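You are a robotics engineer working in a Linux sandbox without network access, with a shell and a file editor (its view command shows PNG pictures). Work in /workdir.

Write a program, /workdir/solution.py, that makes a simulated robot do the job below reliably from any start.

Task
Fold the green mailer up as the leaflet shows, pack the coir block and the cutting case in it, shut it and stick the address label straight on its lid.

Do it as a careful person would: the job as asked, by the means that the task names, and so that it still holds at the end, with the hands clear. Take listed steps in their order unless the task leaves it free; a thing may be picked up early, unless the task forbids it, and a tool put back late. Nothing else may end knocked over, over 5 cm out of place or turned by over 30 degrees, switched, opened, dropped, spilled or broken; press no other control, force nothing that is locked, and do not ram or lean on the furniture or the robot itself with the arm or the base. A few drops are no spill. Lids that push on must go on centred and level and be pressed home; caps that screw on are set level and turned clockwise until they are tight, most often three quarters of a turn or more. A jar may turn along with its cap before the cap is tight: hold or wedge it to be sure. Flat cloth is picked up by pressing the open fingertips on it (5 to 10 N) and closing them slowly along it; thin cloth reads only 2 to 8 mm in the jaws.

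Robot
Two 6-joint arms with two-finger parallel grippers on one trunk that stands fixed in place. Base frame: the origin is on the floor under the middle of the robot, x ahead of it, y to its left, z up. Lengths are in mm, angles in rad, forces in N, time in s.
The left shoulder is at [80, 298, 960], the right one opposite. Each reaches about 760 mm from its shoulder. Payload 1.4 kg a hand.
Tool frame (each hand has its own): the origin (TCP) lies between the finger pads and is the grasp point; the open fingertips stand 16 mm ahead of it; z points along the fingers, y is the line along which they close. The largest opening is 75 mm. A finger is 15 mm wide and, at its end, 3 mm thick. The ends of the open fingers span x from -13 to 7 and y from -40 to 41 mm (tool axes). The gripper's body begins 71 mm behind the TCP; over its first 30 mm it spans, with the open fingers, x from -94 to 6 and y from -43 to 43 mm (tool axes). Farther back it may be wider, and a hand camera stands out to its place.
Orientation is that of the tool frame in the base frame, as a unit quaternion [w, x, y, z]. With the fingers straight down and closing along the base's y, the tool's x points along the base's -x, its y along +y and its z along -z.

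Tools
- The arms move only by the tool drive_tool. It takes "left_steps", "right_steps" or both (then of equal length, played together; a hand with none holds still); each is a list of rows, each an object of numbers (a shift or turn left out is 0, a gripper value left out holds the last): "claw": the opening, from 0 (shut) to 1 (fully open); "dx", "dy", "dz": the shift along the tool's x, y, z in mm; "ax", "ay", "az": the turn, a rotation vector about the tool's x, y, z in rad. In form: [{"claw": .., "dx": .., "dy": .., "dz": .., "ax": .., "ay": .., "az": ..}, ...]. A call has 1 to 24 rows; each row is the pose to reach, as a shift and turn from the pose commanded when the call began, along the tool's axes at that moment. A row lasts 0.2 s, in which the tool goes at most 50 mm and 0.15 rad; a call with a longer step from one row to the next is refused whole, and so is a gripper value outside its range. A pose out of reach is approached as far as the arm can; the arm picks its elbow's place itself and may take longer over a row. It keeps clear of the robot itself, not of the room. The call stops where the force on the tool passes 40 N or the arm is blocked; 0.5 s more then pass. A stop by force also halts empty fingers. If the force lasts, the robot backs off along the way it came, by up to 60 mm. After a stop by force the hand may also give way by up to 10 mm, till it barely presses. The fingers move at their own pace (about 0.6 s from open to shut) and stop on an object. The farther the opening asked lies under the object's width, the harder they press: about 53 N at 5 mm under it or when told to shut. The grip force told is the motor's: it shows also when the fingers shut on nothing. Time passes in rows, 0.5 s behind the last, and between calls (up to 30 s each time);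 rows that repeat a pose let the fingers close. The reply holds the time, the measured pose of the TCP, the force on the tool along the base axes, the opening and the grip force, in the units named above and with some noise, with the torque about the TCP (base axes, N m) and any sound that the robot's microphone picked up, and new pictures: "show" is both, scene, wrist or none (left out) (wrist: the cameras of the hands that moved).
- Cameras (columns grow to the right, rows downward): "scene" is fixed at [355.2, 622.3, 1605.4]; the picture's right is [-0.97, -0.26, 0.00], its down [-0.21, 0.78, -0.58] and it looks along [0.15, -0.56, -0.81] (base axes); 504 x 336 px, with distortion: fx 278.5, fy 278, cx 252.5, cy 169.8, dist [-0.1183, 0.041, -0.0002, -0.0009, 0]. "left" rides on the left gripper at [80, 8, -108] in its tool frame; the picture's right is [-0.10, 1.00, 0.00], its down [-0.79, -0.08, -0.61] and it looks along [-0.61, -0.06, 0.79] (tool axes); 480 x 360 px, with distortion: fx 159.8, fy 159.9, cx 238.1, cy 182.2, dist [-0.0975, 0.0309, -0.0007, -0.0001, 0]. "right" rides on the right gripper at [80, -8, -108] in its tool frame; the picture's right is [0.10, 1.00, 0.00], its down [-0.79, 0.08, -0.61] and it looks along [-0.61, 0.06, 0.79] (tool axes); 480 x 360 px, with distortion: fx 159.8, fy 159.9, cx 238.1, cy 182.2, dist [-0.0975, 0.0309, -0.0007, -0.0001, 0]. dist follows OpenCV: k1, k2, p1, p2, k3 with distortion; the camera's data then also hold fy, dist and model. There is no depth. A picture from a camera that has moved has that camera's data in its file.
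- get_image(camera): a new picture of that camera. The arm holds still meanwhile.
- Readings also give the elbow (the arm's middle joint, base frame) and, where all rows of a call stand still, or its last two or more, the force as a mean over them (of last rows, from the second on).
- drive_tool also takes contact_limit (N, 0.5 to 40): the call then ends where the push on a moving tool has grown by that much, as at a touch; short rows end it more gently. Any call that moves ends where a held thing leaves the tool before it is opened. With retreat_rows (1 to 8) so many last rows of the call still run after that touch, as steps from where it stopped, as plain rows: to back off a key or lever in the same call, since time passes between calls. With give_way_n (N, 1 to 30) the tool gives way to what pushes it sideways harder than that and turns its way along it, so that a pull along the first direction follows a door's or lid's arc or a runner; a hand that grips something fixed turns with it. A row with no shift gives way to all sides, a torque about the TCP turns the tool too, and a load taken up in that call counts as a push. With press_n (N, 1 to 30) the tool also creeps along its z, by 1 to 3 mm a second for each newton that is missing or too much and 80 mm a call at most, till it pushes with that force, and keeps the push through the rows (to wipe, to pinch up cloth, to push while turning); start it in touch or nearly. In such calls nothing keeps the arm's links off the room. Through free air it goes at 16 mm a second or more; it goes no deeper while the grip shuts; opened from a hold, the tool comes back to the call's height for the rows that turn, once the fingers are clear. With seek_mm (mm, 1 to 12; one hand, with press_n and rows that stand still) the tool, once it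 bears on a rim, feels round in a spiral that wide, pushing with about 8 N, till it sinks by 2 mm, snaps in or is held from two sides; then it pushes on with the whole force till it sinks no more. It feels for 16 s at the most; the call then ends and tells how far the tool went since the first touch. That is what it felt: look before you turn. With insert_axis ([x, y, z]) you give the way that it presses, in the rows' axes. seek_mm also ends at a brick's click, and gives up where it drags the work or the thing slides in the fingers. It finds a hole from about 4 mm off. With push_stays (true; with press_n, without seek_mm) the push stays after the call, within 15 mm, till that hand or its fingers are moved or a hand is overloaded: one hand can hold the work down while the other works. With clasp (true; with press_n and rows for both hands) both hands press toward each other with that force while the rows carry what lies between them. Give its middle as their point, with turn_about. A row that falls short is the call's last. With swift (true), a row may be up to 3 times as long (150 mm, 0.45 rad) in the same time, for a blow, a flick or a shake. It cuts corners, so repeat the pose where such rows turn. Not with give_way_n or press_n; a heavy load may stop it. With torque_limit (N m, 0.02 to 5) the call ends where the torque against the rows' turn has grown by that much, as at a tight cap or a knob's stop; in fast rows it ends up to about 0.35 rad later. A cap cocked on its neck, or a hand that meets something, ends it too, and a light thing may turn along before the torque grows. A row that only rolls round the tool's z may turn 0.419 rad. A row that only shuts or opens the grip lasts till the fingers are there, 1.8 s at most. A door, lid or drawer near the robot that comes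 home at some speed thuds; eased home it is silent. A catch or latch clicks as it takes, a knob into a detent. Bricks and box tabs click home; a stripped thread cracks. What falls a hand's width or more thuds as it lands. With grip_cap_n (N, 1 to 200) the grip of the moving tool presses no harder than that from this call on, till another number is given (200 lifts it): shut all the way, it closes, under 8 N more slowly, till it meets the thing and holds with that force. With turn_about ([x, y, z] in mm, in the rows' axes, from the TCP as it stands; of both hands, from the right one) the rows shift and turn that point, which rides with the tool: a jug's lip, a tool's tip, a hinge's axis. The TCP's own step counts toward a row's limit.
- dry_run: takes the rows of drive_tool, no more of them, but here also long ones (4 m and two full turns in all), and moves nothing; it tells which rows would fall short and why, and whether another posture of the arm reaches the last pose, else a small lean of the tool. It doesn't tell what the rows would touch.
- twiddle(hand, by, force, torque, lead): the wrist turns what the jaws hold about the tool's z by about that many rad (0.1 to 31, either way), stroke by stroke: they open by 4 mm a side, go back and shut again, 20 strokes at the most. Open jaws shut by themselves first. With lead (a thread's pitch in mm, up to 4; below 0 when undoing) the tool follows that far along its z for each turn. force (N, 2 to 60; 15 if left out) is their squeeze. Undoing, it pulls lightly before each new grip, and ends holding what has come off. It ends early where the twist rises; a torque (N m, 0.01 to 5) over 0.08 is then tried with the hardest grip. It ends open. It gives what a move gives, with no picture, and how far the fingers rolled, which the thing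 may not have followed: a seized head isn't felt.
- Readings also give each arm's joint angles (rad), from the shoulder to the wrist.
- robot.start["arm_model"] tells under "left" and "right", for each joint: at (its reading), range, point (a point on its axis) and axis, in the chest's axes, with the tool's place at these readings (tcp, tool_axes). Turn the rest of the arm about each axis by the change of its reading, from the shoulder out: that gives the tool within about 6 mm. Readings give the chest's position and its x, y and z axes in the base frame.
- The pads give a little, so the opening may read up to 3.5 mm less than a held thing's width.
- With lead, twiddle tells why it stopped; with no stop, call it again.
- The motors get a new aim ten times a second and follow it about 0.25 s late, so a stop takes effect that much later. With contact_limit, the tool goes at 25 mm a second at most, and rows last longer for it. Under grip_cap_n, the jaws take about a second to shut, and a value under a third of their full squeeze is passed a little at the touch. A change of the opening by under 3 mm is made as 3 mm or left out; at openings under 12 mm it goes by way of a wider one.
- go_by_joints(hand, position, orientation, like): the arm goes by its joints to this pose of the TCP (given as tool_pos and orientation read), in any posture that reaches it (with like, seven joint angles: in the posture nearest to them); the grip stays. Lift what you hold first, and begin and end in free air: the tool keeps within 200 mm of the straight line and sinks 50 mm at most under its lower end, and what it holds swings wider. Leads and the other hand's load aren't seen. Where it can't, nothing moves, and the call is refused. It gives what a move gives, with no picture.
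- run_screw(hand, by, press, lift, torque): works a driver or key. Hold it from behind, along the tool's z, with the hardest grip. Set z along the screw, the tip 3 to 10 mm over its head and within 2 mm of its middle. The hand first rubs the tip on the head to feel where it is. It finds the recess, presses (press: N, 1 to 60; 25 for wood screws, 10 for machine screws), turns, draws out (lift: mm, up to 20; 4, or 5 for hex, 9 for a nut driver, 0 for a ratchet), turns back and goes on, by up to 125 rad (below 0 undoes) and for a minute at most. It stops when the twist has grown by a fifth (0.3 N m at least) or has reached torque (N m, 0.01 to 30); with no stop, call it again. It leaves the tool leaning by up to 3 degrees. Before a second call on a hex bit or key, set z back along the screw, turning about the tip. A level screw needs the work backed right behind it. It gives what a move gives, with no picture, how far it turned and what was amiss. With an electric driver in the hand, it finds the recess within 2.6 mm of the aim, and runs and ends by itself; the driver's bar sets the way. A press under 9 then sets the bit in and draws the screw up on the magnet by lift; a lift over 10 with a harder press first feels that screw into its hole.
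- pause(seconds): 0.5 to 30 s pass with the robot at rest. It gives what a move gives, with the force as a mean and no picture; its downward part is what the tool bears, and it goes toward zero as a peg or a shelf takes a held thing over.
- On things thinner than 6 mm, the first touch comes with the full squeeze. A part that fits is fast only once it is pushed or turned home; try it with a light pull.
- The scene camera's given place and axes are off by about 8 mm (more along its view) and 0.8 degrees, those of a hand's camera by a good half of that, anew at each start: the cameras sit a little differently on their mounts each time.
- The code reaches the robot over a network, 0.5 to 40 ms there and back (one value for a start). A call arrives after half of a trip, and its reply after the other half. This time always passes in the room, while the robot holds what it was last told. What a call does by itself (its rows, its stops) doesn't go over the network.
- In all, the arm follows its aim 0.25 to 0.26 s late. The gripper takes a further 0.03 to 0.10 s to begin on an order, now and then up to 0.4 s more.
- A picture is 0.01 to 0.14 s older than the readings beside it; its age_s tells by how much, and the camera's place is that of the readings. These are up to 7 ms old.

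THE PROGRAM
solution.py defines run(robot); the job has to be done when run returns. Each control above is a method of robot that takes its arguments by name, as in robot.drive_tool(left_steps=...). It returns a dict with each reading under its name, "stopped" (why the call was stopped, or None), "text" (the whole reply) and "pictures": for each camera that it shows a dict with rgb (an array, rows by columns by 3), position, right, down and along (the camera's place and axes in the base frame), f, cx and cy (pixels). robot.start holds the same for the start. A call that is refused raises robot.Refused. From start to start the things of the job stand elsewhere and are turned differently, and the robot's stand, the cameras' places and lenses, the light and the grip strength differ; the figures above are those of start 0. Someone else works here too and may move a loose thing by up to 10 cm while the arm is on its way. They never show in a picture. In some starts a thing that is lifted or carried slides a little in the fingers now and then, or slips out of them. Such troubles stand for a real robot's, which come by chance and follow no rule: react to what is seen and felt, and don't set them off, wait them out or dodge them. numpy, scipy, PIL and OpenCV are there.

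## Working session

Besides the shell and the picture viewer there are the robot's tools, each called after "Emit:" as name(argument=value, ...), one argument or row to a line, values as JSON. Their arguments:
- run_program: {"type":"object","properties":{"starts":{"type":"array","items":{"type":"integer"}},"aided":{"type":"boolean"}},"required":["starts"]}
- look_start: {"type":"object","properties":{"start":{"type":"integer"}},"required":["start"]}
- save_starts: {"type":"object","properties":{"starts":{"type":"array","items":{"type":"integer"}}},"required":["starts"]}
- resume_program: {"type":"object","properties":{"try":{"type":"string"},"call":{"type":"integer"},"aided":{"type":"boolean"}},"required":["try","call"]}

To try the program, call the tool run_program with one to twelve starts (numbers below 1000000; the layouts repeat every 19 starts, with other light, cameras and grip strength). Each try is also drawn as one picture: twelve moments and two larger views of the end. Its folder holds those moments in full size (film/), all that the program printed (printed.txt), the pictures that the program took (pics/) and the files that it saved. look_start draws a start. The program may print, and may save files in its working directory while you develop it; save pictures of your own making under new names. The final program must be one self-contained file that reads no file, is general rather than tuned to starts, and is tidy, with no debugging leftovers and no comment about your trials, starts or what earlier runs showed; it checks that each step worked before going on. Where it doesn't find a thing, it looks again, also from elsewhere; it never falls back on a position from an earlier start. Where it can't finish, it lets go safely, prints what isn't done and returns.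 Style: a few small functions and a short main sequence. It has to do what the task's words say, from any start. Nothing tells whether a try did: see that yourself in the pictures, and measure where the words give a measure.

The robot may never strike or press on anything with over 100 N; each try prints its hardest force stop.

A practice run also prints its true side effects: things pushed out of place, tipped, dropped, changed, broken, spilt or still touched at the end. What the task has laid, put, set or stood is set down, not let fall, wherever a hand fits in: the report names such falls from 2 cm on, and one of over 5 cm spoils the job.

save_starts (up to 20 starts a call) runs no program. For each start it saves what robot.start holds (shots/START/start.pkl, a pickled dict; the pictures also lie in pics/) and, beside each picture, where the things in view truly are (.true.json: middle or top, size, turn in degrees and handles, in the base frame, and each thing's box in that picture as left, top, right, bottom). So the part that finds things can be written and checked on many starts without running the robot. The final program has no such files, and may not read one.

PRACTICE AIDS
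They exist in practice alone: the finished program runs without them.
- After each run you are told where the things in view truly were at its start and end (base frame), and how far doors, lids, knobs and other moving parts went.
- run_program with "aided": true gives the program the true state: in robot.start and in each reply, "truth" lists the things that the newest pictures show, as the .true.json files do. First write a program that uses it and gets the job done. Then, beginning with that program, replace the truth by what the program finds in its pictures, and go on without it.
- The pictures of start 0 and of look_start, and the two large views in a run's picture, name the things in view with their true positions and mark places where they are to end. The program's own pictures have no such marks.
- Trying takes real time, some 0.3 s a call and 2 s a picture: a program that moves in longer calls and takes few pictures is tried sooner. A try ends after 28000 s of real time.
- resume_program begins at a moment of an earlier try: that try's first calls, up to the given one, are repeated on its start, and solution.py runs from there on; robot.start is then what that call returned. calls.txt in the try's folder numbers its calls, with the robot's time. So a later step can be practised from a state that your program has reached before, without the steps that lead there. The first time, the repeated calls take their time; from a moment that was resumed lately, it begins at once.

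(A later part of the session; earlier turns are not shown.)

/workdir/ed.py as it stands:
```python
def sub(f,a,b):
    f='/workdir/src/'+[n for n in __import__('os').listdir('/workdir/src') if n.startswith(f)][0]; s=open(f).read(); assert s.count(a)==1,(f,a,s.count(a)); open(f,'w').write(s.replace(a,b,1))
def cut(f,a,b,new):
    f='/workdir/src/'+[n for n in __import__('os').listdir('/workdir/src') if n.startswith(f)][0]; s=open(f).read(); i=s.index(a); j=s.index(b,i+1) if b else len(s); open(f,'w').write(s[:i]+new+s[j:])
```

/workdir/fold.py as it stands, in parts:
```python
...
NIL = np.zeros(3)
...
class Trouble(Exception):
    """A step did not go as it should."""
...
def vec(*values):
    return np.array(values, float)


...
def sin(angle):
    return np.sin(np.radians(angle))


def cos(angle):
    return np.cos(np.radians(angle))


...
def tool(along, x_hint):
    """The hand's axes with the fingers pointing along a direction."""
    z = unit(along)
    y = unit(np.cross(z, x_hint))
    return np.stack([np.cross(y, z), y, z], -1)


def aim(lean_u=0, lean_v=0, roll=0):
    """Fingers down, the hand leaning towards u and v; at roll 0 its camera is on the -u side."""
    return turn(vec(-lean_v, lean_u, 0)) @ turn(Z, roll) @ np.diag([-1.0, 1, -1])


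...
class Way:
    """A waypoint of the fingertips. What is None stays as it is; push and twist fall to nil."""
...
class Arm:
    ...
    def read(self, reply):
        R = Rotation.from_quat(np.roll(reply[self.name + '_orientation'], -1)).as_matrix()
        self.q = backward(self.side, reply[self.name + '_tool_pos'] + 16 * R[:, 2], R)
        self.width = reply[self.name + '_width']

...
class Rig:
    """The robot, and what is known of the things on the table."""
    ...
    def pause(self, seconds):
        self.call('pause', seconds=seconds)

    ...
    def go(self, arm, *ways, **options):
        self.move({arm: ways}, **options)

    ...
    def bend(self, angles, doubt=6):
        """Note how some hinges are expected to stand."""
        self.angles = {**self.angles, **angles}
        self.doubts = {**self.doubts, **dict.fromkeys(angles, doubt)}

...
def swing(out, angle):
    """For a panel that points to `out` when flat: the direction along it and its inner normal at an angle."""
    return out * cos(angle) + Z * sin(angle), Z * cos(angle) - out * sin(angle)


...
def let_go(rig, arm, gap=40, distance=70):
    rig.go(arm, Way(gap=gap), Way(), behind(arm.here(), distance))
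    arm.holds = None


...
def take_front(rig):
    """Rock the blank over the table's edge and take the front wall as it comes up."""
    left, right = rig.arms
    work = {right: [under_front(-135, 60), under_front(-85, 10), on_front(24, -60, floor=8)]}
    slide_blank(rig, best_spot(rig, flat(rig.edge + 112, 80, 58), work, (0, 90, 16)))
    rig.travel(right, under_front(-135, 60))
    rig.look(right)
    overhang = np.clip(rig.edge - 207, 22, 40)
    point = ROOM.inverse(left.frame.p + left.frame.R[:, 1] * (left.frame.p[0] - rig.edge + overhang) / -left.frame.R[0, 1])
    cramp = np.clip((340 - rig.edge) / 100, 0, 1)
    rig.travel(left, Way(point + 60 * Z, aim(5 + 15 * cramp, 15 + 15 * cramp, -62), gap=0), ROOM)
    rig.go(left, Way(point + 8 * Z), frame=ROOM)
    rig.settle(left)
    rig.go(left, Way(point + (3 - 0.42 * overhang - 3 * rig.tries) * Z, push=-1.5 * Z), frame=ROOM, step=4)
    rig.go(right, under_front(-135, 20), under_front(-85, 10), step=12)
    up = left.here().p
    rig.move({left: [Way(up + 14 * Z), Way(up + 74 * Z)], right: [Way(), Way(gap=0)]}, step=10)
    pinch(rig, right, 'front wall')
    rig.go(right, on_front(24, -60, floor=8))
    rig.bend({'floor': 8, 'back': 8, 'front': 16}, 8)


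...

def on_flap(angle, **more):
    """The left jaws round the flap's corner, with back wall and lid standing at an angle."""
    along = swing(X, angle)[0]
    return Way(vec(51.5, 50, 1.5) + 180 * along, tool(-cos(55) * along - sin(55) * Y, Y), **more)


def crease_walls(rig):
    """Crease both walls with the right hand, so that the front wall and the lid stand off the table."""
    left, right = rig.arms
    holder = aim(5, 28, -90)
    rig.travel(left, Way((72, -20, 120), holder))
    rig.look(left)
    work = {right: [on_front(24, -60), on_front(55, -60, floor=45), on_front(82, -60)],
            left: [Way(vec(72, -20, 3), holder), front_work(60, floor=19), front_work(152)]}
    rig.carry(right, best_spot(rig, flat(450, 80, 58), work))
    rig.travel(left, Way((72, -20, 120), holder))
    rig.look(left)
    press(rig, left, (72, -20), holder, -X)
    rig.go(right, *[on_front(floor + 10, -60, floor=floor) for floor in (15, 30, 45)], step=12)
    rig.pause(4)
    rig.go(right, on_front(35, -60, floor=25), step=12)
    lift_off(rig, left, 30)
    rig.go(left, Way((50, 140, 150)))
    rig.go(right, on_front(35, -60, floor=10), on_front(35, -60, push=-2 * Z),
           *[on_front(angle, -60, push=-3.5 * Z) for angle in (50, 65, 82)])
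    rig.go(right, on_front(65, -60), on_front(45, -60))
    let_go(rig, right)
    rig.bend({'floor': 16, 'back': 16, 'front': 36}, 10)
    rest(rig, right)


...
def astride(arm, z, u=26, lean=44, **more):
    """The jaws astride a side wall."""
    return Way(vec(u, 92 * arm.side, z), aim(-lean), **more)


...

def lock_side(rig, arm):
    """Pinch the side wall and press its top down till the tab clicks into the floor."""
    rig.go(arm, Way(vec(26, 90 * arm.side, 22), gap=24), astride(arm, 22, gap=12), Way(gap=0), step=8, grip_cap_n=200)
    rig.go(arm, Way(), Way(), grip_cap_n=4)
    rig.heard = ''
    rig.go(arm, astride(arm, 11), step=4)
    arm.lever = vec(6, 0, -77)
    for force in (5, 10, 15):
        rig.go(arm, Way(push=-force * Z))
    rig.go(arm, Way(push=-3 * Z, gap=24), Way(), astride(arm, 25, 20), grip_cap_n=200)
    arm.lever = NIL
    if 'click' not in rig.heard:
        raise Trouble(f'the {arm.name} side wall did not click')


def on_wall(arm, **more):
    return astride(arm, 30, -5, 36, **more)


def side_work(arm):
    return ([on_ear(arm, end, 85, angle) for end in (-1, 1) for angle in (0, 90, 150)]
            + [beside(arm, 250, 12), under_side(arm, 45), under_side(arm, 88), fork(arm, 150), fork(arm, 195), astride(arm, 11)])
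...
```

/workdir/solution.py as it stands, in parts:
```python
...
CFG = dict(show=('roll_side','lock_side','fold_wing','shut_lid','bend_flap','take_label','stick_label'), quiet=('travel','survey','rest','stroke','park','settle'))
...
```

View /workdir/tmp/c1.png

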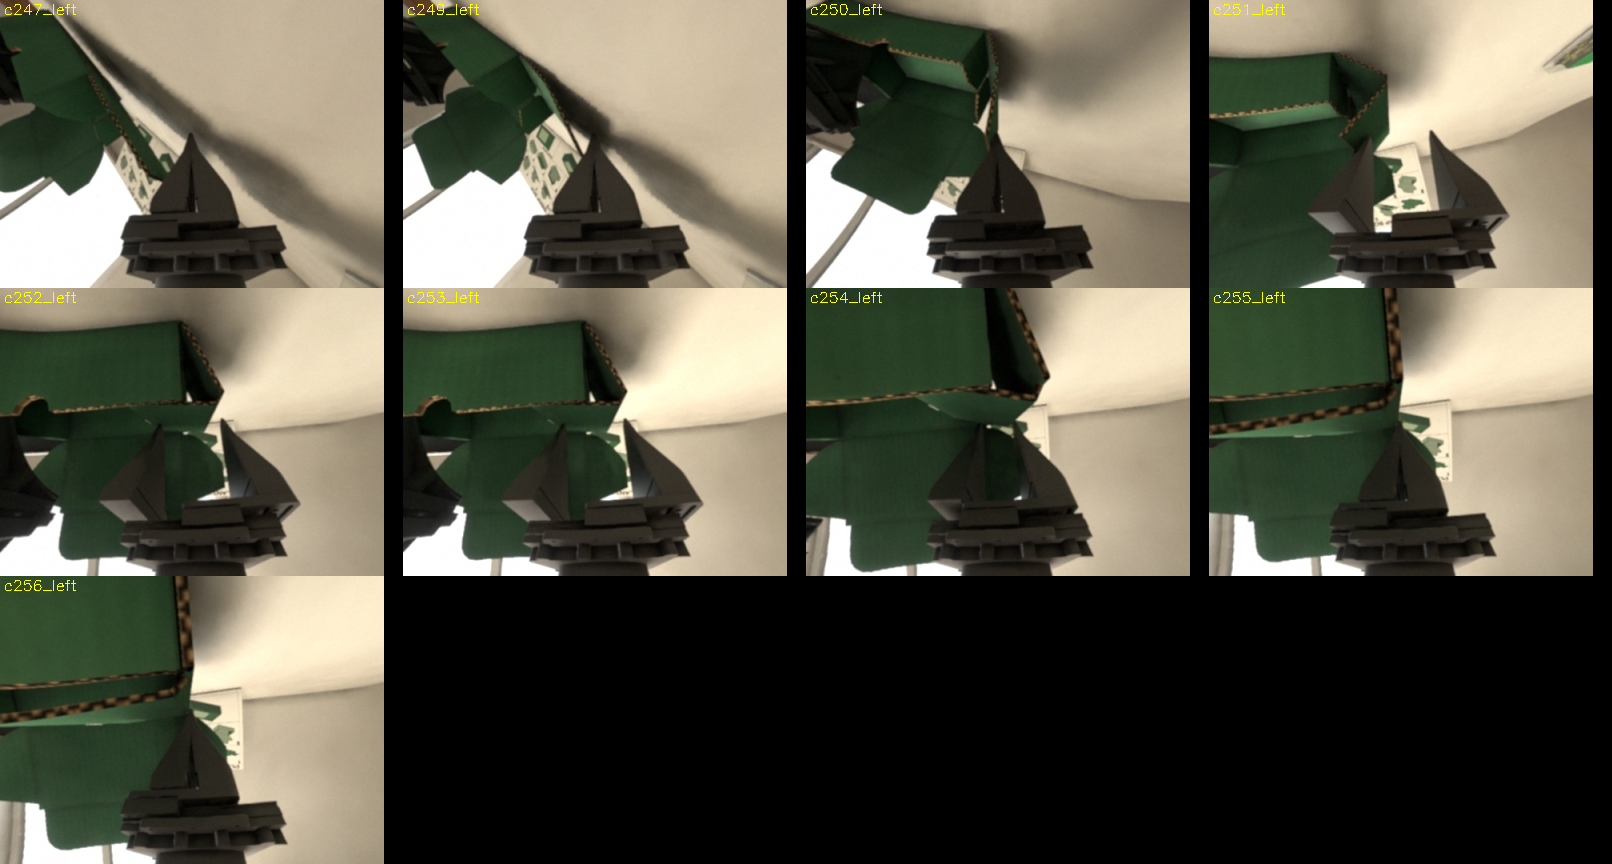

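View /workdir/tmp/c.png

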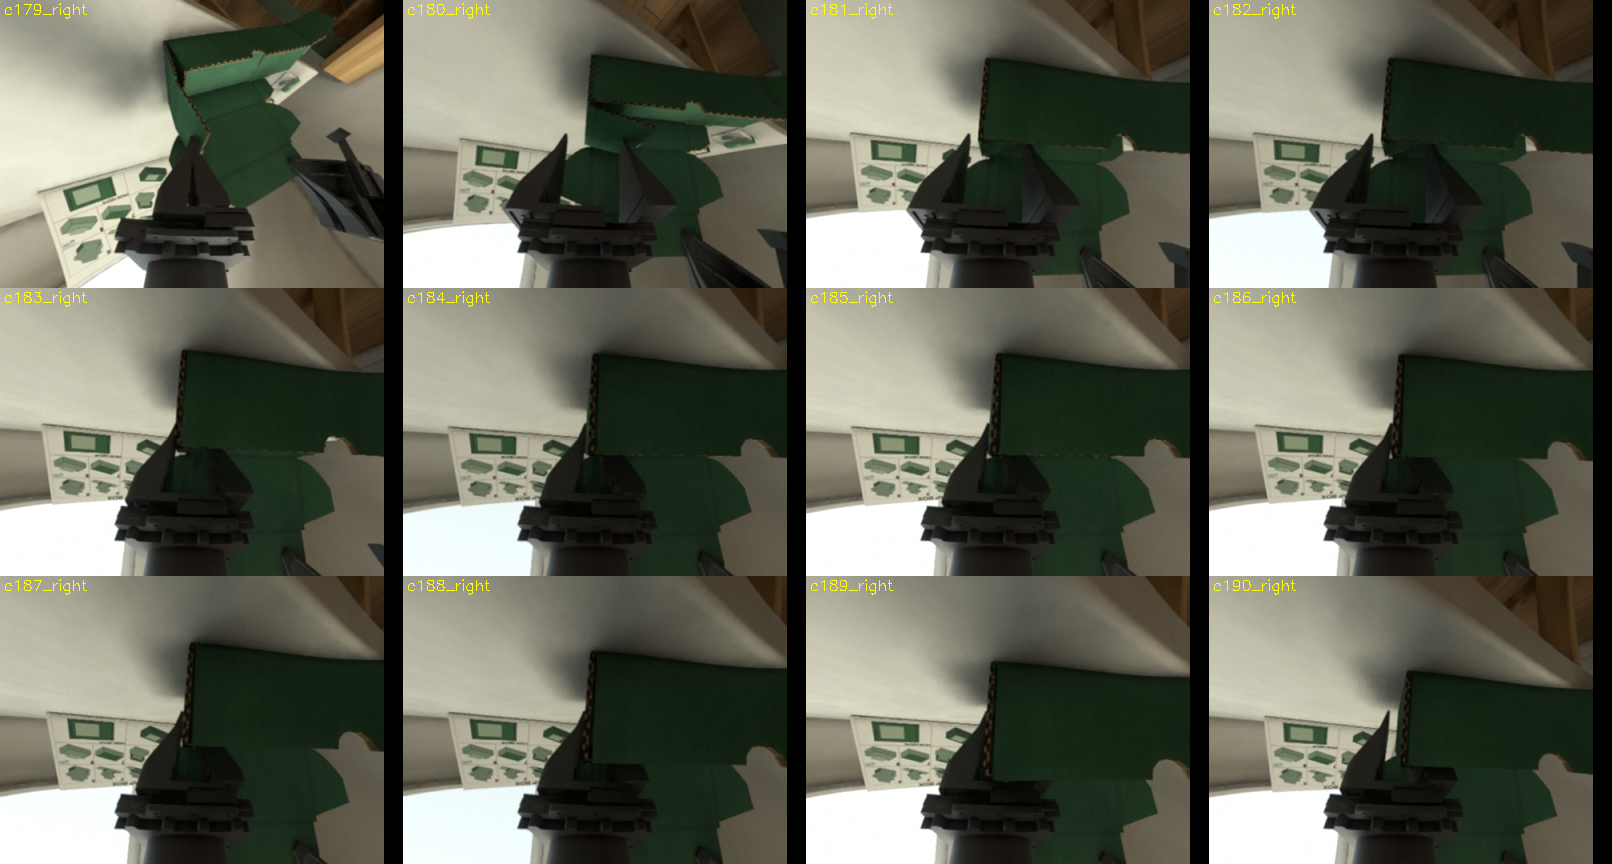

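```bash
cd /workdir
python3 - <<'E'
from ed import *
cut('7','def on_flap','def crease_walls','''def on_flap(angle, lid=0, **more):
    """The left jaws round the flap's corner, with the back wall at an angle and the lid at an angle to that."""
    along = swing(X, angle + lid)[0]
    p = vec(51.5, 50, 1.5) + 59.3 * swing(X, angle)[0] + 120.7 * along
    return Way(p, tool(-cos(55) * along - sin(55) * Y, Y), **more)


''')
cut('8_','def lock_side','def on_wall','''def lock_side(rig, arm):
    """Pinch the side wall, lifting its tab over the floor, and press its top down till the tab clicks in."""
    rig.heard = ''
    for rise in (8, 12, 6, 15):
        rig.go(arm, Way(vec(26, 90 * arm.side, 22), aim(-44), gap=28), step=8, grip_cap_n=200)
        rig.go(arm, *[astride(arm, 22 + rise * share, gap=gap, push=2 * Z) for share, gap in ((.4, 20), (.8, 14), (1, 10), (1, 0))])
        if arm.width > 11:
            continue
        rig.go(arm, Way(), Way(), grip_cap_n=4)
        rig.go(arm, astride(arm, 11), step=4)
        arm.lever = vec(6, 0, -77)
        for force in (5, 10, 15):
            rig.go(arm, Way(push=-force * Z))
        rig.go(arm, Way(push=-3 * Z, gap=24), Way(), astride(arm, 25, 20), grip_cap_n=200)
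        arm.lever = NIL
        if 'click' in rig.heard:
            return
    raise Trouble(f'the {arm.name} side wall did not click')


''')
sub('8_','''    left, right = rig.arms
    let_go(rig, left, distance=80)
''','''    left, right = rig.arms
    rig.go(left, on_flap(90), *[on_flap(89, lid, push=X) for lid in (-8, -16, -24)], step=10)
    rig.pause(3)
    rig.go(left, on_flap(89, -8), step=10)
    rig.bend({'lid': -8})
    let_go(rig, left, distance=80)
''')
E
./ll 075_start1 | sed -n '1,/take_front call/p' | cut -c1-150 | head -50
./build "dict(resume='075_start1/fold_left', show=('fold_left','roll_side','lock_side','fold_wing','shut_lid','bend_flap','take_label','stick_label'), quiet=('travel','survey','rest','stroke','park','settle'))"
```

```text
===== calibrate call 0 0s
cal [9, 9] 1.11 [457.9 186.4 735. ] -16.4 @[459 185] -16.8 [11 -3 7 -17 -4 -1] [-7 11 8 -7 -30 76] [-3.7 -2.6 1.7] [2.7 -6.3 4.7]
===== find_feeder call 45 78s
47 THING label [517. -186.] -26 0.7 err [-2.4 -5. ] -1.4
===== clear_table call 48 86s
50 THING coir block [327. 379.] -79 0.85 err [-1. 2.] -0.5
52 THING cutting case [591. 496.] -91 0.6 err [-6. 4.] 1.1
54 THING cutting case [594. 496.] -91 0.6 err [-2.6 4. ] 0.9
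61 withdraw l [43 336 21] d [1 1 6] 
62 withdraw l [38 327 90] d [-1 -1 -1] 
63 withdraw r [43 -599 230] d [0 0 0] 
64 withdraw r [31 -602 299] d [1 -1 -2] 
69 THING coir block [215. 85.] 162 0.0 err [-113.2 -292.2] -28.6
71 THING coir block [324. 380.] 102 0.83 err [-4. 2.6] 0.9
73 THING cutting case [597. 496.] -90 0.68 err [-1.6 5.2] 1.9
75 THING cutting case [598. 494.] -91 0.58 err [-1.2 2.6] 1.3
90 THING coir block [324. 380.] 101 0.8 err [-4. 3.] 0.3
===== take_front call 101 172s
```

Emit:
resume_program(
  try="075_start1",
  call=227,
  aided=true,
)

```text
start 1: the program crashed; ended at 492 s after 0 calls; force stops 0; side effects: swap box flap is still touched; swap box right side is still touched; swap box right inner is still touched; picture: runs/076_start1/film.png
truly, at the start (base frame, mm): green mailer middle [459.0, 185.0, 736.0], turned -107.0 degrees; coir block middle [328.0, 377.0, 743.0], turned 101.0 degrees; green mailer inside top [463.0, 184.0, 738.0], turned -107.0 degrees; cutting case middle [597.0, 492.0, 743.0], turned -92.0 degrees; address label middle [519.0, -181.0, 810.0], turned -115.0 degrees; green mailer right front ear middle [350.0, 98.0, 736.0], turned to -0.0 degrees (shut 90.0, open 0.0); green mailer right inner wall middle [404.0, 3.0, 736.0], turned to -0.0 degrees (shut 90.0, open 0.0); green mailer right wall top middle [413.0, 33.0, 736.0], turned to -0.0 degrees (shut 90.0, open 0.0); green mailer right outer wall middle [423.0, 65.0, 736.0], turned to -0.0 degrees (shut 90.0, open 0.0); green mailer front wall middle [382.0, 208.0, 736.0], turned to 0.0 degrees (shut 90.0, open 0.0); green mailer left front ear middle [417.0, 318.0, 736.0], turned to -0.0 degrees (shut 90.0, open 0.0); green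 mailer right back ear middle [502.0, 52.0, 736.0], turned to 0.0 degrees (shut 90.0, open 0.0); green mailer left outer wall middle [496.0, 305.0, 736.0], turned to -0.0 degrees (shut 90.0, open 0.0); green mailer left wall top middle [505.0, 336.0, 736.0], turned to -0.0 degrees (shut 90.0, open 0.0); green mailer left inner wall middle [515.0, 367.0, 736.0], turned to -0.0 degrees (shut 90.0, open 0.0); green mailer back wall middle [537.0, 161.0, 736.0], turned to -0.0 degrees (shut 90.0, open 0.0)
truly, at the end (base frame, mm): green mailer middle [351.0, 222.0, 737.0], turned -58.0 degrees; coir block middle [373.0, 503.0, 743.0], turned 91.0 degrees; green mailer inside top [355.0, 224.0, 738.0], turned -58.0 degrees; cutting case middle [478.0, 499.0, 743.0], turned 89.0 degrees; address label middle [519.0, -181.0, 810.0], turned -115.0 degrees; green mailer right front ear middle [375.0, 127.0, 765.0], turned to 89.4 degrees (shut 90.0, open 0.0); green mailer right inner wall middle [399.0, 146.0, 767.0], turned to 91.2 degrees (shut 90.0, open 0.0); green mailer right outer wall middle [402.0, 140.0, 766.0], turned to 89.7 degrees (shut 90.0, open 0.0); green mailer right wall top middle [400.0, 143.0, 796.0], turned to 89.3 degrees (shut 90.0, open 0.0); green mailer right back ear middle [425.0, 158.0, 765.0], turned to 89.5 degrees (shut 90.0, open 0.0); green mailer tuck flap middle [387.0, 244.0, 921.0], turned to -3.4 degrees (shut 90.0, open 0.0); green mailer left lid wing middle [335.0, 336.0, 845.0], turned to 0.2 degrees (shut 90.0, open 0.0); green mailer front wall middle [307.0, 194.0, 766.0], turned to 88.5 degrees (shut 90.0, open 0.0); green mailer right lid wing middle [447.0, 156.0, 845.0], turned to 1.2 degrees (shut 90.0, open 0.0);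 green mailer lid middle [391.0, 247.0, 845.0], turned to 5.1 degrees (shut 90.0, open 0.0); green mailer back wall middle [395.0, 249.0, 766.0], turned to 90.1 degrees (shut 90.0, open 0.0)
truly, parts that move: green mailer right front ear turns from 90 (shut) to 0 (open) degrees: -0 at the start, -33.1 to 153 on the way, 89.4 at the end; green mailer right inner wall turns from 90 (shut) to 0 (open) degrees: -0 at the start, -0 to 110.5 on the way, 91.2 at the end; green mailer right wall top turns from 90 (shut) to 0 (open) degrees: -0 at the start, -0.1 to 98.7 on the way, 89.3 at the end; green mailer right outer wall turns from 90 (shut) to 0 (open) degrees: -0 at the start, -0 to 90.4 on the way, 89.7 at the end; green mailer front wall turns from 90 (shut) to 0 (open) degrees: 0 at the start, 0 to 150 on the way, 88.5 at the end; green mailer left front ear turns from 90 (shut) to 0 (open) degrees: -0 at the start, -33.1 to -0 on the way, -14 at the end; green mailer right back ear turns from 90 (shut) to 0 (open) degrees: 0 at the start, -1.2 to 159.9 on the way, 89.5 at the end; green mailer left outer wall turns from 90 (shut) to 0 (open) degrees: -0 at the start, -5.2 to 2.2 on the way, 0.4 at the end
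Traceback (most recent call last):
  File "solution.py", line 1703, in run
    LOG = open('log.txt', 'w'); rig = Rig(robot); names = [s.__name__ for s in STEPS]; first = 0
                                      ~~~^^^^^^^
  File "solution.py", line 603, in __init__
    self.arms = self.left, self.right = Arm('left', robot.start), Arm('right', robot.start)
                                        ~~~^^^^^^^^^^^^^^^^^^^^^
  File "solution.py", line 203, in __init__
    self.mount = Pose(*forward(self.side, self.q)[:2]).inverse @ camera_pose(start['pictures'][name])
                                                                             ~~~~~~~~~~~~~~~~~^^^^^^
KeyError: 'left'
```

```bash
cd /workdir && python3 - <<'E'
s=open('devlib.py').read()
s=s.replace("    LOG = open('log.txt', 'w'); rig = Rig(robot)","    if CFG.get('resume'): robot.start['pictures'] = {k: dict(position=NIL, right=X, down=Y, along=Z) for k in ('left', 'right')}\n    LOG = open('log.txt', 'w'); rig = Rig(robot)")
open('devlib.py','w').write(s)
E
./build "dict(resume='075_start1/fold_left', show=('fold_left','roll_side','lock_side','fold_wing','shut_lid','bend_flap','take_label','stick_label'), quiet=('travel','survey','rest','stroke','park','settle'))"
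```

```text
(no output)
```

Emit:
resume_program(
  try="075_start1",
  call=227,
  aided=true,
)

```text
start 1: the program ran to its end; ended at 747 s after 119 calls; force stops 0; side effects: none; picture: runs/077_start1/film.png
truly, at the start (base frame, mm): green mailer middle [459.0, 185.0, 736.0], turned -107.0 degrees; coir block middle [328.0, 377.0, 743.0], turned 101.0 degrees; green mailer inside top [463.0, 184.0, 738.0], turned -107.0 degrees; cutting case middle [597.0, 492.0, 743.0], turned -92.0 degrees; address label middle [519.0, -181.0, 810.0], turned -115.0 degrees; green mailer right front ear middle [350.0, 98.0, 736.0], turned to -0.0 degrees (shut 90.0, open 0.0); green mailer right inner wall middle [404.0, 3.0, 736.0], turned to -0.0 degrees (shut 90.0, open 0.0); green mailer right wall top middle [413.0, 33.0, 736.0], turned to -0.0 degrees (shut 90.0, open 0.0); green mailer right outer wall middle [423.0, 65.0, 736.0], turned to -0.0 degrees (shut 90.0, open 0.0); green mailer front wall middle [382.0, 208.0, 736.0], turned to 0.0 degrees (shut 90.0, open 0.0); green mailer left front ear middle [417.0, 318.0, 736.0], turned to -0.0 degrees (shut 90.0, open 0.0); green mailer right back ear middle [502.0, 52.0, 736.0], turned to 0.0 degrees (shut 90.0, open 0.0); green mailer left outer wall middle [496.0, 305.0, 736.0], turned to -0.0 degrees (shut 90.0, open 0.0); green mailer left wall top middle [505.0, 336.0, 736.0], turned to -0.0 degrees (shut 90.0, open 0.0); green mailer left inner wall middle [515.0, 367.0, 736.0], turned to -0.0 degrees (shut 90.0, open 0.0); green mailer back wall middle [537.0, 161.0, 736.0], turned to -0.0 degrees (shut 90.0, open 0.0)
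truly, at the end (base frame, mm): green mailer middle [295.0, -15.0, 736.0], turned -2.0 degrees; coir block middle [305.0, -13.0, 746.0], turned -179.0 degrees; green mailer inside top [295.0, -11.0, 738.0], turned -2.0 degrees; cutting case middle [269.0, -2.0, 763.0], turned 178.0 degrees; address label middle [519.0, -181.0, 810.0], turned -115.0 degrees; green mailer tuck flap middle [297.0, 37.0, 921.0], turned to -0.3 degrees (shut 90.0, open 0.0); green mailer lid middle [297.0, 37.0, 845.0], turned to -0.6 degrees (shut 90.0, open 0.0); green mailer right lid wing middle [402.0, 28.0, 846.0], turned to 11.1 degrees (shut 90.0, open 0.0); green mailer right wall top middle [388.0, -19.0, 796.0], turned to 88.5 degrees (shut 90.0, open 0.0); green mailer back wall middle [297.0, 36.0, 766.0], turned to 90.2 degrees (shut 90.0, open 0.0); green mailer right inner wall middle [384.0, -18.0, 767.0], turned to 90.8 degrees (shut 90.0, open 0.0); green mailer right outer wall middle [391.0, -19.0, 766.0], turned to 89.5 degrees (shut 90.0, open 0.0); green mailer left lid wing middle [191.0, 41.0, 846.0], turned to -1.2 degrees (shut 90.0, open 0.0); green mailer left wall top middle [202.0, -11.0, 796.0], turned to 86.6 degrees (shut 90.0, open 0.0); green mailer front wall middle [293.0, -67.0, 766.0], turned to 89.5 degrees (shut 90.0, open 0.0); green mailer left inner wall middle [206.0, -11.0, 767.0], turned to 92.7 degrees (shut 90.0, open 0.0)
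truly, parts that move: green mailer right front ear turns from 90 (shut) to 0 (open) degrees: -0 at the start, -0 to 89.7 on the way, 89.4 at the end; green mailer right inner wall turns from 90 (shut) to 0 (open) degrees: -0 at the start, -0 to 91.2 on the way, 90.8 at the end; green mailer right wall top turns from 90 (shut) to 0 (open) degrees: -0 at the start, -0 to 89.6 on the way, 88.5 at the end; green mailer right outer wall turns from 90 (shut) to 0 (open) degrees: -0 at the start, -0 to 90.2 on the way, 89.5 at the end; green mailer front wall turns from 90 (shut) to 0 (open) degrees: 0 at the start, 0 to 89.5 on the way, 89.5 at the end; green mailer left front ear turns from 90 (shut) to 0 (open) degrees: -0 at the start, -14 to 154 on the way, 89.4 at the end; green mailer right back ear turns from 90 (shut) to 0 (open) degrees: 0 at the start, 0 to 89.5 on the way, 89.4 at the end; green mailer left outer wall turns from 90 (shut) to 0 (open) degrees: -0 at the start, -0 to 90.4 on the way, 89.5 at the end
shut_lid: the mailer was not seen
FAILED shut_lid Trouble('the mailer was not seen')
```

```bash
cd /workdir && ./ll
```

```text
===== fold_left call 227 2s
228 fold_left l [104 50 170] d [3 2 6] w 2.0 | flap:-5 front:88 lid:-15 back:86 Lfear:-14 @[352 221] 31.9
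230 fold_left l [71 50 180] d [4 0 3] w 2.0 | flap:-3 front:88 back:87 Lfear:-14 @[351 221] 31.9
231 let_go l [79 116 225] d [0 1 -1] | front:88 back:88 Lfear:-14 @[352 221] 31.9
 spot fold_left<run [430. 80.] -6 edge 285
233 carry r [-64 -230 30] d [-4 -2 -5] w 8.5 | front:89 back:88 Lfear:-14 @[437 77] -6.3
234 fold_left r [-5 -92 30] d [-5 -5 -7] w 8.5 | front:89 back:88 Lfear:-14 @[436 76] -6.9
236 LOOK fold_ear l 0.77/60 [439 77 1] -6.1 tilt [-0.1 -0.1] err [2.3 1.9] 0.8 back:87/88 front:90/89 Lfear:-14/? Rfear:88/90 Rbear:90/? Router:90/90 Rtop:90/89 Rinner:90/?
237 fold_ear l [74 127 14] d [0 1 0] | front:89 back:88 Lfear:-14 @[436 75] -6.9
238 fold_ear l [31 60 17] d [1 1 -1] | Lbear:154 back:88 Lfear:-14 front:89 @[436 75] -6.9
240 fold_ear l [22 138 87] d [-1 1 -1] | front:89 Lfear:-14 @[436 75] -6.9
242 LOOK fold_ear l 0.91/130 [438 76 -1] -5.9 tilt [0.2 0.2] err [1.3 1. ] 1.0 back:87/88 front:91/89 Lfear:-12/-14 Rfear:88/90 Rbear:90/90 Router:90/90 Rtop:90/89 Rinner:90/91 Lbear:88/?
243 fold_ear l [-73 127 16] d [-2 -1 -2] | Lfear:-14 front:89 @[436 75] -6.9
244 fold_ear l [-28 62 15] d [-4 0 -1] | Lfear:154 front:89 back:88 @[437 74] -6.9
246 fold_ear l [-21 138 85] d [0 1 -1] | front:89 @[437 74] -6.9
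248 LOOK roll_side l 0.94/174 [436 78 -1] -6.9 tilt [0.2 -0.2] err [-1.3 3.4] 0.0 back:86/88 front:91/89 Lfear:88/? Rfear:88/90 Rbear:90/90 Router:90/90 Rtop:90/89 Rinner:90/91 Lbear:89/?
249 roll_side r [-5 -96 39] d [-2 -3 -5] w 8.5 | front:89 back:88 @[438 75] -6.9 tilt 8
250 roll_side l [-5 200 10] d [-2 -1 -1] | front:89 back:88 @[438 75] -6.9 tilt 8
251 roll_side r [-5 -92 30] d [-7 -5 -8] w 8.5 | Linner:4 Ltop:5 Louter:9 front:89 back:88 @[436 73] -6.9
252 LOOK roll_side l 0.88/164 [436 75 0] -6.5 tilt [0. 0.2] err [-0.3 2. ] 0.4 back:88/88 front:90/89 Lfear:88/89 Rfear:88/90 Rbear:90/? Router:90/90 Rtop:90/89 Rinner:90/? Lbear:90/90 Louter:8/9 Ltop:4/5 Linner:4/4
253 roll_side l [-5 109 107] d [-2 -4 0] | Linner:6 Ltop:7 Louter:81 front:89 @[437 73] -6.9
254 roll_side l [5 93 83] d [-9 -5 -8] | Ltop:65 Linner:13 front:89 @[437 73] -6.9
255 roll_side l [26 88 55] d [-9 -4 -9] | Ltop:99 Linner:18 front:89 back:88 @[437 73] -6.9
256 LOOK roll_side l 0.79/95 [439 77 2] -6.4 tilt [-0.3 0.5] err [2.4 4. ] 0.5 back:89/88 front:89/89 Lfear:88/90 Rfear:88/90 Rbear:90/? Router:90/90 Rtop:90/90 Rinner:90/91 Lbear:90/90 Louter:91/90 Ltop:75/99 Linner:35/18
257 roll_side l [26 88 31] d [-3 -7 -3] | Linner:51 Ltop:99 back:88 front:89 @[437 73] -6.9
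258 lock_side l [26 90 22] d [0 -7 2] | Linner:57 Ltop:99 back:88 front:89 @[437 73] -6.9
259 !! stopped in row 3 (left hand): the held thing left the tool; the commanded pose is now the measured one left_tool_pos [465.0, 164.3, 772.1] left_contact_force [-0.7, 0.1, -0.6] left_joint angles [0.358, 0.538, 0.0, 2.241, -0
260 lock_side l [26 92 30] d [0 1 -1] w 8.5 | Linner:110 Ltop:70 front:89 back:88 @[437 75] -7.5
261 lock_side l [26 92 30] d [-1 0 -2] w 9.2 | Linner:110 Ltop:70 front:89 back:88 @[437 75] -7.5
262 !! heard: click
262 lock_side l [26 92 11] d [5 0 9] w 9.5 | Linner:100 Ltop:80 front:89 back:88 @[437 75] -7.5
263 lock_side l [26 92 11] d [5 0 6] w 9.5 | Linner:100 Ltop:80 front:89 back:88 @[437 75] -7.5
264 lock_side l [26 92 11] d [3 0 -1] w 9.5 | Linner:100 Ltop:80 front:89 back:89 @[437 75] -7.5
265 lock_side l [26 92 11] d [2 0 -2] w 9.5 | Linner:98 Ltop:82 front:89 back:89 @[437 75] -7.5
266 lock_side l [20 92 25] d [-1 0 0] | Linner:93 front:89 back:89 @[437 75] -7.5
267 fold_left l [-5 92 30] d [1 0 0] | Linner:93 front:89 back:89 @[437 75] -7.5
268 pinch l [-5 92 30] d [1 -2 0] w 8.8 | Linner:94 front:89 back:89 @[437 75] -7.5
269 let_go r [-64 -92 111] d [-4 0 -2] | Linner:94 front:89 back:89 @[437 75] -7.5
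===== turn_for_packing call 272 157s
 spot turn_for_packing<run [428. 170.] -101 edge 285
273 carry l [71 88 31] d [0 0 1] w 8.8 
274 let_go l [-40 92 79] d [-2 -1 -3] 
===== pack_block call 274 168s
277 LOOK pack l 0.85/104 [427 168 0] -101.3 tilt [0.3 -0.8] err [-1.8 -3.4] 0.2 back:89/? front:89/89 Lfear:89/89 Rfear:89/89 Rbear:89/? Router:90/? Rtop:90/88 Rinner:90/91 Lbear:89/? Louter:90/? Ltop:90/86 Linner:90/93
279 THING coir block [368. 508.] 91 0.81 err [-4.6 5. ] -0.2
280 pick l [-321 -124 37] d [1 0 -2] 
282 pick l [-321 -124 9] d [-2 -1 1] 
283 pick l [-321 -124 9] d [0 -2 -2] w 49.8 
284 bring l [-321 -124 37] d [-2 -1 0] w 49.8 
286 bring l [-110 0 33] d [3 -1 0] w 49.8 
287 pack l [-1 0 76] d [3 -1 1] w 49.8 
289 set_down l [-1 0 19] d [2 0 -1] w 49.8 
290 set_down l [-1 0 7] d [2 -1 -3] w 49.8 
291 set_down l [-1 0 7] d [2 -1 -3] 
292 set_down l [0 0 78] d [2 0 0] 
===== pack_case call 292 195s
294 LOOK pack l 0.84/89 [424 157 1] -101.4 tilt [-0. -0.1] err [-3.6 -7.9] 0.7 back:89/? front:89/89 Lfear:89/89 Rfear:89/89 lid:1/-3 Rbear:89/? Router:90/90 Rtop:90/88 Rinner:90/91 Lbear:89/? Louter:90/? Ltop:90/86 Linner:90/93
296 THING cutting case [474. 504.] 90 0.74 err [-4.4 5.4] 1.4
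297 pick l [-350 -20 32] d [-1 -2 -1] 
299 pick l [-350 -20 4] d [2 1 -1] 
300 pick l [-350 -20 4] d [3 2 -3] w 48.0 
301 bring l [-350 -20 18] d [4 1 -3] w 48.0 
303 bring l [-110 0 18] d [2 2 0] w 48.0 
304 pack l [-1 0 76] d [2 1 1] w 48.0 
306 set_down l [-1 0 36] d [1 -1 0] w 48.0 
307 set_down l [-1 0 24] d [1 -2 -2] w 48.0 
308 set_down l [-1 0 24] d [0 -2 -2] 
309 set_down l [-1 0 95] d [0 0 0] 
===== fold_wings call 309 220s
311 LOOK take_wall l 0.87/120 [427 161 3] -101.9 tilt [0. 1.] err [0.7 2.7] 0.2 back:89/89 front:89/89 Lfear:89/89 Rfear:89/89 lid:-2/-3 Rbear:89/? Router:90/? Rtop:90/88 Rinner:90/91 Lbear:89/? Louter:90/90 Ltop:90/86 Linner:90/9
312 take_wall l [-5 92 30] d [3 0 0] | Linner:93 front:89 back:89 lid:-3 @[426 159] -102.1
313 pinch l [-5 92 30] d [3 -3 -4] w 8.5 
 spot fold_wings<run [419. -35.] -6 edge 285
314 carry l [102 19 32] d [0 -3 -1] w 8.5 | Linner:94 front:90 back:89 lid:-3 @[413 -34] -6.9 tilt 1
316 LOOK fold_wing r 0.86/161 [412 -33 0] -6.4 tilt [0.5 0.1] err [-1.6 1.5] 0.5 back:89/89 front:89/90 Lfear:89/90 Rfear:89/? lid:-3/-3 Rbear:89/? Router:90/90 Rtop:90/88 Rinner:90/? Lbear:89/? Louter:90/90 Ltop:90/86 Linner:90/9
317 fold_wing r [95 -115 105] d [-1 2 1] | Linner:94 front:90 back:89 @[414 -34] -6.9 tilt 1
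318 fold_wing r [47 -65 109] d [14 -1 7] | Linner:93 Rwing:16 lid:9 front:90 back:91 @[409 -33] -8.0 tilt 1
319 fold_wing r [54 -52 108] d [12 -8 5] w 3.5 | Linner:93 Rwing:14 front:90 @[414 -28] -6.3 tilt 1
321 let_go l [-52 92 95] d [-1 0 0] | Rwing:12 front:90 @[413 -21] -6.3
324 LOOK fold_wing l 0.80/128 [414 -19 3] -7.2 tilt [-0.7 -0. ] err [0.5 -1.6] 1.4 back:89/91 front:89/? Lfear:89/? Rfear:89/? Rbear:89/? Router:90/90 Rtop:90/88 Rinner:90/91 Lbear:89/? Louter:90/90 Ltop:90/87 Linner:90/93 Rwing:1
325 fold_wing l [93 115 106] d [0 -1 -2] | Rwing:11 back:91 @[413 -17] -8.6
326 fold_wing l [45 65 108] d [-1 -2 -1] | Rwing:11 back:91 @[388 -23] 3.4
327 fold_wing l [52 52 108] d [2 -1 0] | Rwing:11 back:91 @[388 -23] 3.4
329 let_go r [57 -109 148] d [1 -1 2] | Rwing:11 back:91 @[386 -23] 2.3
===== shut_lid call 329 301s
330 shut_lid l [50 52 108] d [-3 -1 -6] | Rwing:11 back:91 @[386 -23] 2.3
 spot shut_lid<run [485. 5.] -2 edge 285
331 carry l [112 89 108] d [-1 1 -2] | Rwing:11 back:91 @[386 -23] 2.3
332 shut_lid l [17 52 93] d [-7 7 -20] | Rwing:11 Lwing:8 back:91 lid:8 @[386 -23] 2.3
 searched 0.0 0 -> 0.53 51
334 LOOK shut_lid r 0.53/51 [373 87 -2] 8.7 tilt [-0.1 -1.1] err [-12.3 110.4] 6.4 back:89/91 front:89/90 Lfear:89/89 Rfear:89/? lid:43/8 Rbear:89/? Router:90/90 Rtop:90/? Rinner:90/? Lbear:89/? Louter:90/90 Ltop:90/87 Linner:90/9
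335 shut_lid r [-46 0 166] d [3 4 4] | lid:6 back:91 Rwing:11 front:90 @[326 -6] 47.0
336 bend_flap l [17 52 93] d [-18 4 -32] 
336 bend_flap r [-61 0 128] d [-11 -13 -19] | lid:4 back:91 Rwing:11 @[304 -17] 79.6
337 bend_flap l [20 52 96] d [-45 -5 -35] 
337 bend_flap r [-30 0 108] d [20 2 13] | Rwing:11 back:91 @[304 -17] 80.3
338 bend_flap l [11 52 85] d [-50 -13 -41] 
338 bend_flap r [-39 0 86] d [36 15 47] | lid:-3 Rwing:11 back:90 front:90 @[304 -14] 79.6 tilt 1
339 bend_flap l [7 52 77] d [-49 -14 -41] 
339 bend_flap r [-43 0 71] d [44 23 66] | lid:-3 Rwing:11 back:90 front:90 @[304 -14] 80.2 tilt 2
340 shut_lid l [7 52 77] d [-19 -1 -36] 
340 shut_lid r [-59 0 78] d [21 26 47] | lid:-3 Rwing:11 back:90 @[303 -14] 80.1 tilt 10
341 shut_lid r [-10 0 93] d [-6 -3 -1] | Rwing:11 back:90 front:90 @[295 -15] 87.7
342 shut_lid l [-20 146 100] d [1 0 0] | Rwing:11 back:90 front:90 @[295 -15] 87.7
343 shut_lid r [-18 0 65] d [12 6 24] | Rwing:11 back:90 front:90 @[295 -15] 87.7
345 lift_off r [-18 0 145] d [1 -1 0] | Rwing:11 back:90 front:90 @[295 -15] 87.7
 searched 0.23 20 -> 0.23 13
FAILED Trouble('the mailer was not seen') attempt:1641 shut_lid:1544 _look:1736 look:717
end 346 345s
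```

```bash
cd /workdir && ./sheet.py 077 right,left 4 0.8 316 327; sed -n '/def wing/,/^def [a-v]/p' steps.py | head -50
```

```text
/workdir/runs/077_start1 9
def wingtool(s,lean): return tool((0,-s*sin(lean),-cos(lean)),-Z)
def edge(a,out=0,lean=68,**k):
def wing(b,a,lean=68): fold(b,a,(51.5,85*a.s,108),Y*a.s,wingtool(a.s,lean),.2,33,'wing')
def tilted(w,t,**k):
```

View /workdir/tmp/c.png

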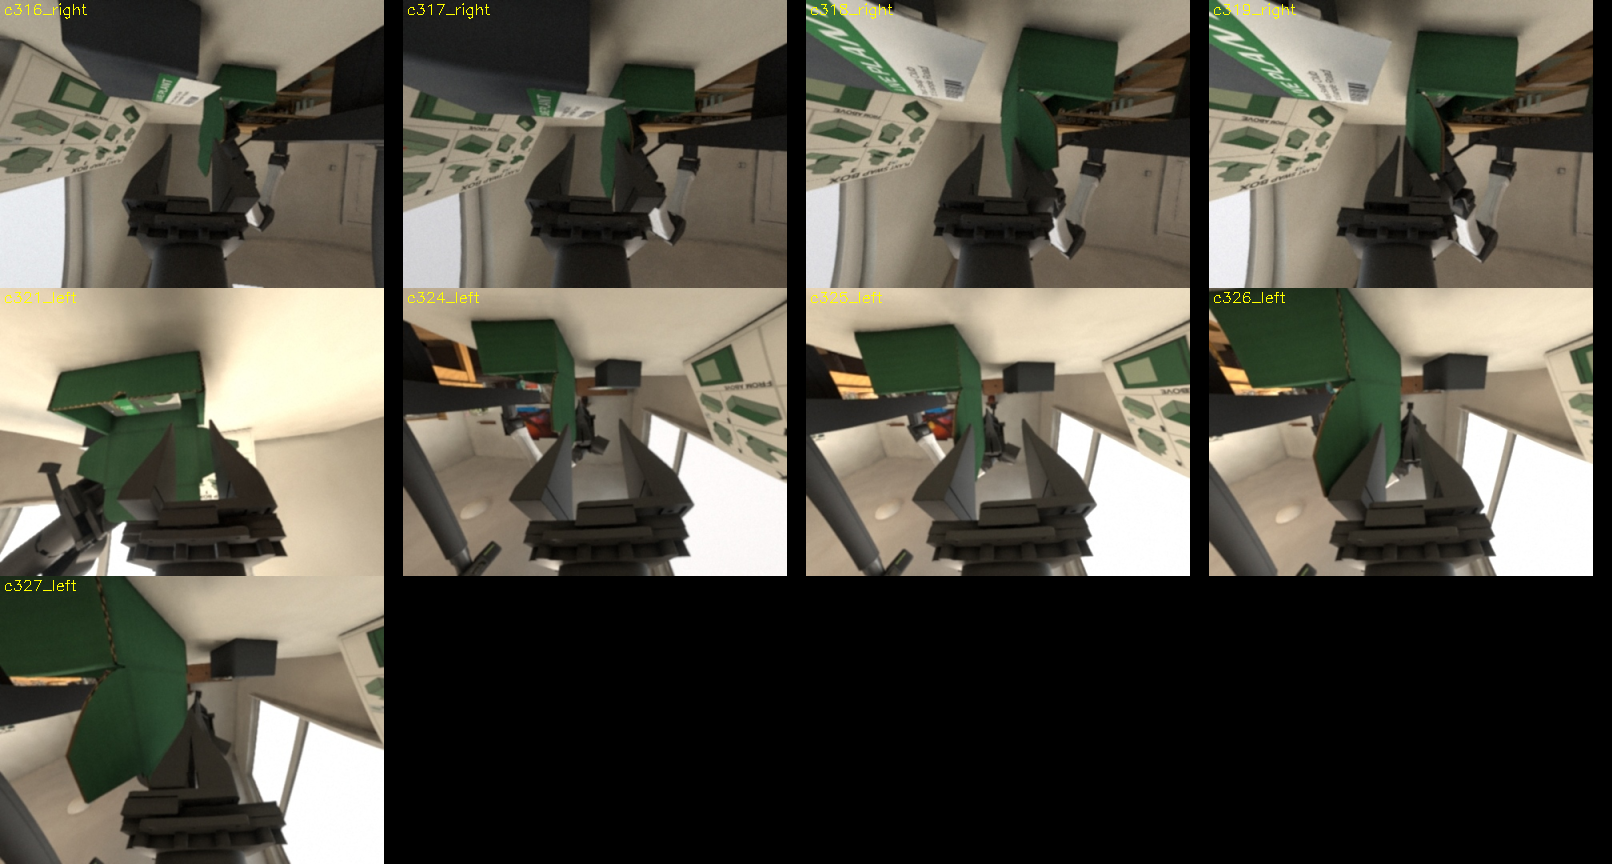

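```bash
cd /workdir && sed -n '/^def fold(/,/^def tilted/p' steps.py; ./ll 062 | tail -32 | cut -c1-200
```

```text
def fold(b,a,H,e0,R,M,r,name):
    w=lambda t,m=0,**k: crease(H,e0,R,t,r,m*M/r*1000,**k)
    far=w(-18); far['p']=far['p']-R[:,2]*50; b.fly({a:far}); b.go(a,w(-18),tag=name,show='wrist')
    b.go(a,w(0,1),w(20,1),w(45,.8),step=8,tag='c45',show='wrist')
    b.go(a,w(70,.8),w(90,.8),w(110,.8),w(130),step=8,tag='c130',show='wrist')
    b.go(a,w(145,back=5),w(160,back=3),w(172,back=1),W(V(*H)-e0*r-X*2,gap=0),W(),step=8,tag='flat',show='wrist',grip_cap_n=25)
def wing(b,a,lean=68): fold(b,a,(51.5,85*a.s,108),Y*a.s,wingtool(a.s,lean),.2,33,'wing')
def tilted(w,t,**k):
155 pic left Linner:91 Louter:90 Rfront ear:90 Rinner:99 Router:90 Rwall top:82 Lwall top:88 Lfront ear:89 front:89 back:90 | box [437 97 736] -9.0 tilt 0
sync [437. 97.2 735. ] -9.2
156 grab l [-5 92 30] d [-2 1 -3] f [-0.9 -0.1 1.7] w 8.6
160 carry l [-5 92 30] d [-2 2 -3] f [-0.6 0.1 1.6] w 8.6
161 pic left Lfront ear:90 Linner:92 Louter:90 Lwall top:88 front:89 back:90 Rfront ear:89 Rwall top:81 Rinner:98 | box [457 15 737] 2.0 tilt 0
sync [456.7 14.8 735. ] 2.3
SAVED s13 161
164 wing r [91 -115 108] d [-1 -1 -7] f [-0.9 -0.9 1.3] w 50.2
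 Lfront ear:90 Linner:92 Louter:90 Lwall top:88 front:89 Rwall top:81 back:89 Router:90 Rinner:98 | box [459 15 737] 3.0 tilt 0
165 c45 r [55 -110 108] d [-12 4 -9] f [-2.5 1.7 1.9] w 50.2
 Lfront ear:90 Linner:92 Louter:90 Lwall top:89 Rlid wing:50 Rwall top:81 Router:90 Rinner:98 front:89 back:91 lid:5 | box [452 13 737] 1.0 tilt 0
166 c130 r [42 -65 108] d [-1 -2 -1] f [-0.1 0.3 -0.1] w 35.0
 Rlid wing:125 Lfront ear:90 Linner:92 Louter:90 Lwall top:89 Rwall top:81 lid:-3 Rinner:98 Router:90 front:89 | box [457 17 737] 2.0 tilt 0
167 flat r [49 -52 108] d [-1 -6 -4] f [0.4 1.4 0.2] w 8.2
 Rlid wing:170 Lfront ear:90 Linner:92 Louter:90 Lwall top:89 Rwall top:81 Rinner:98 Router:90 front:89 | box [457 17 737] 3.0 tilt 0
SAVED s14 168
174 wing l [91 115 108] d [2 3 -8] f [-0.4 0.3 0.9] w 49.8
 Rlid wing:172 Rwall top:81 Rinner:98 Router:90 Lwall top:88 back:90 Louter:90 Linner:92 Lfront ear:89 | box [459 22 737] 0.0 tilt 0
175 c45 l [55 110 108] d [-10 -1 -8] f [-1.7 -3. 1. ] w 49.8
 Rlid wing:172 Llid wing:50 Rwall top:81 Lwall top:88 Rinner:98 Louter:90 Router:90 Linner:92 back:90 Lfront ear:89 | box [447 20 737] 4.0 tilt 0
176 c130 l [42 65 108] d [-2 3 -4] f [0.6 -1. 0.2] w 35.0
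 Llid wing:129 Rlid wing:172 Lwall top:88 Rwall top:81 Linner:92 Louter:90 Rinner:98 Router:90 Lfront ear:89 back:90 | box [458 23 737] 0.0 tilt 0
177 flat l [50 52 108] d [2 6 -6] f [0.4 -1.7 0.4] w 6.9
 Llid wing:172 Rlid wing:172 Lwall top:88 Rwall top:81 Linner:92 Louter:90 Rinner:98 Router:90 back:90 Lfront ear:89 | box [459 21 737] 1.0 tilt 0
SAVED s15 178
180 off r [49 -109 148] d [0 -1 0] f [0.2 0.4 -0.1] w 13.5
 Llid wing:172 Rlid wing:106 Lwall top:88 Linner:92 Louter:90 back:90 Rwall top:81 Lfront ear:89 Rinner:98 Router:90 | box [459 5 739] 4.0 tilt 1
```

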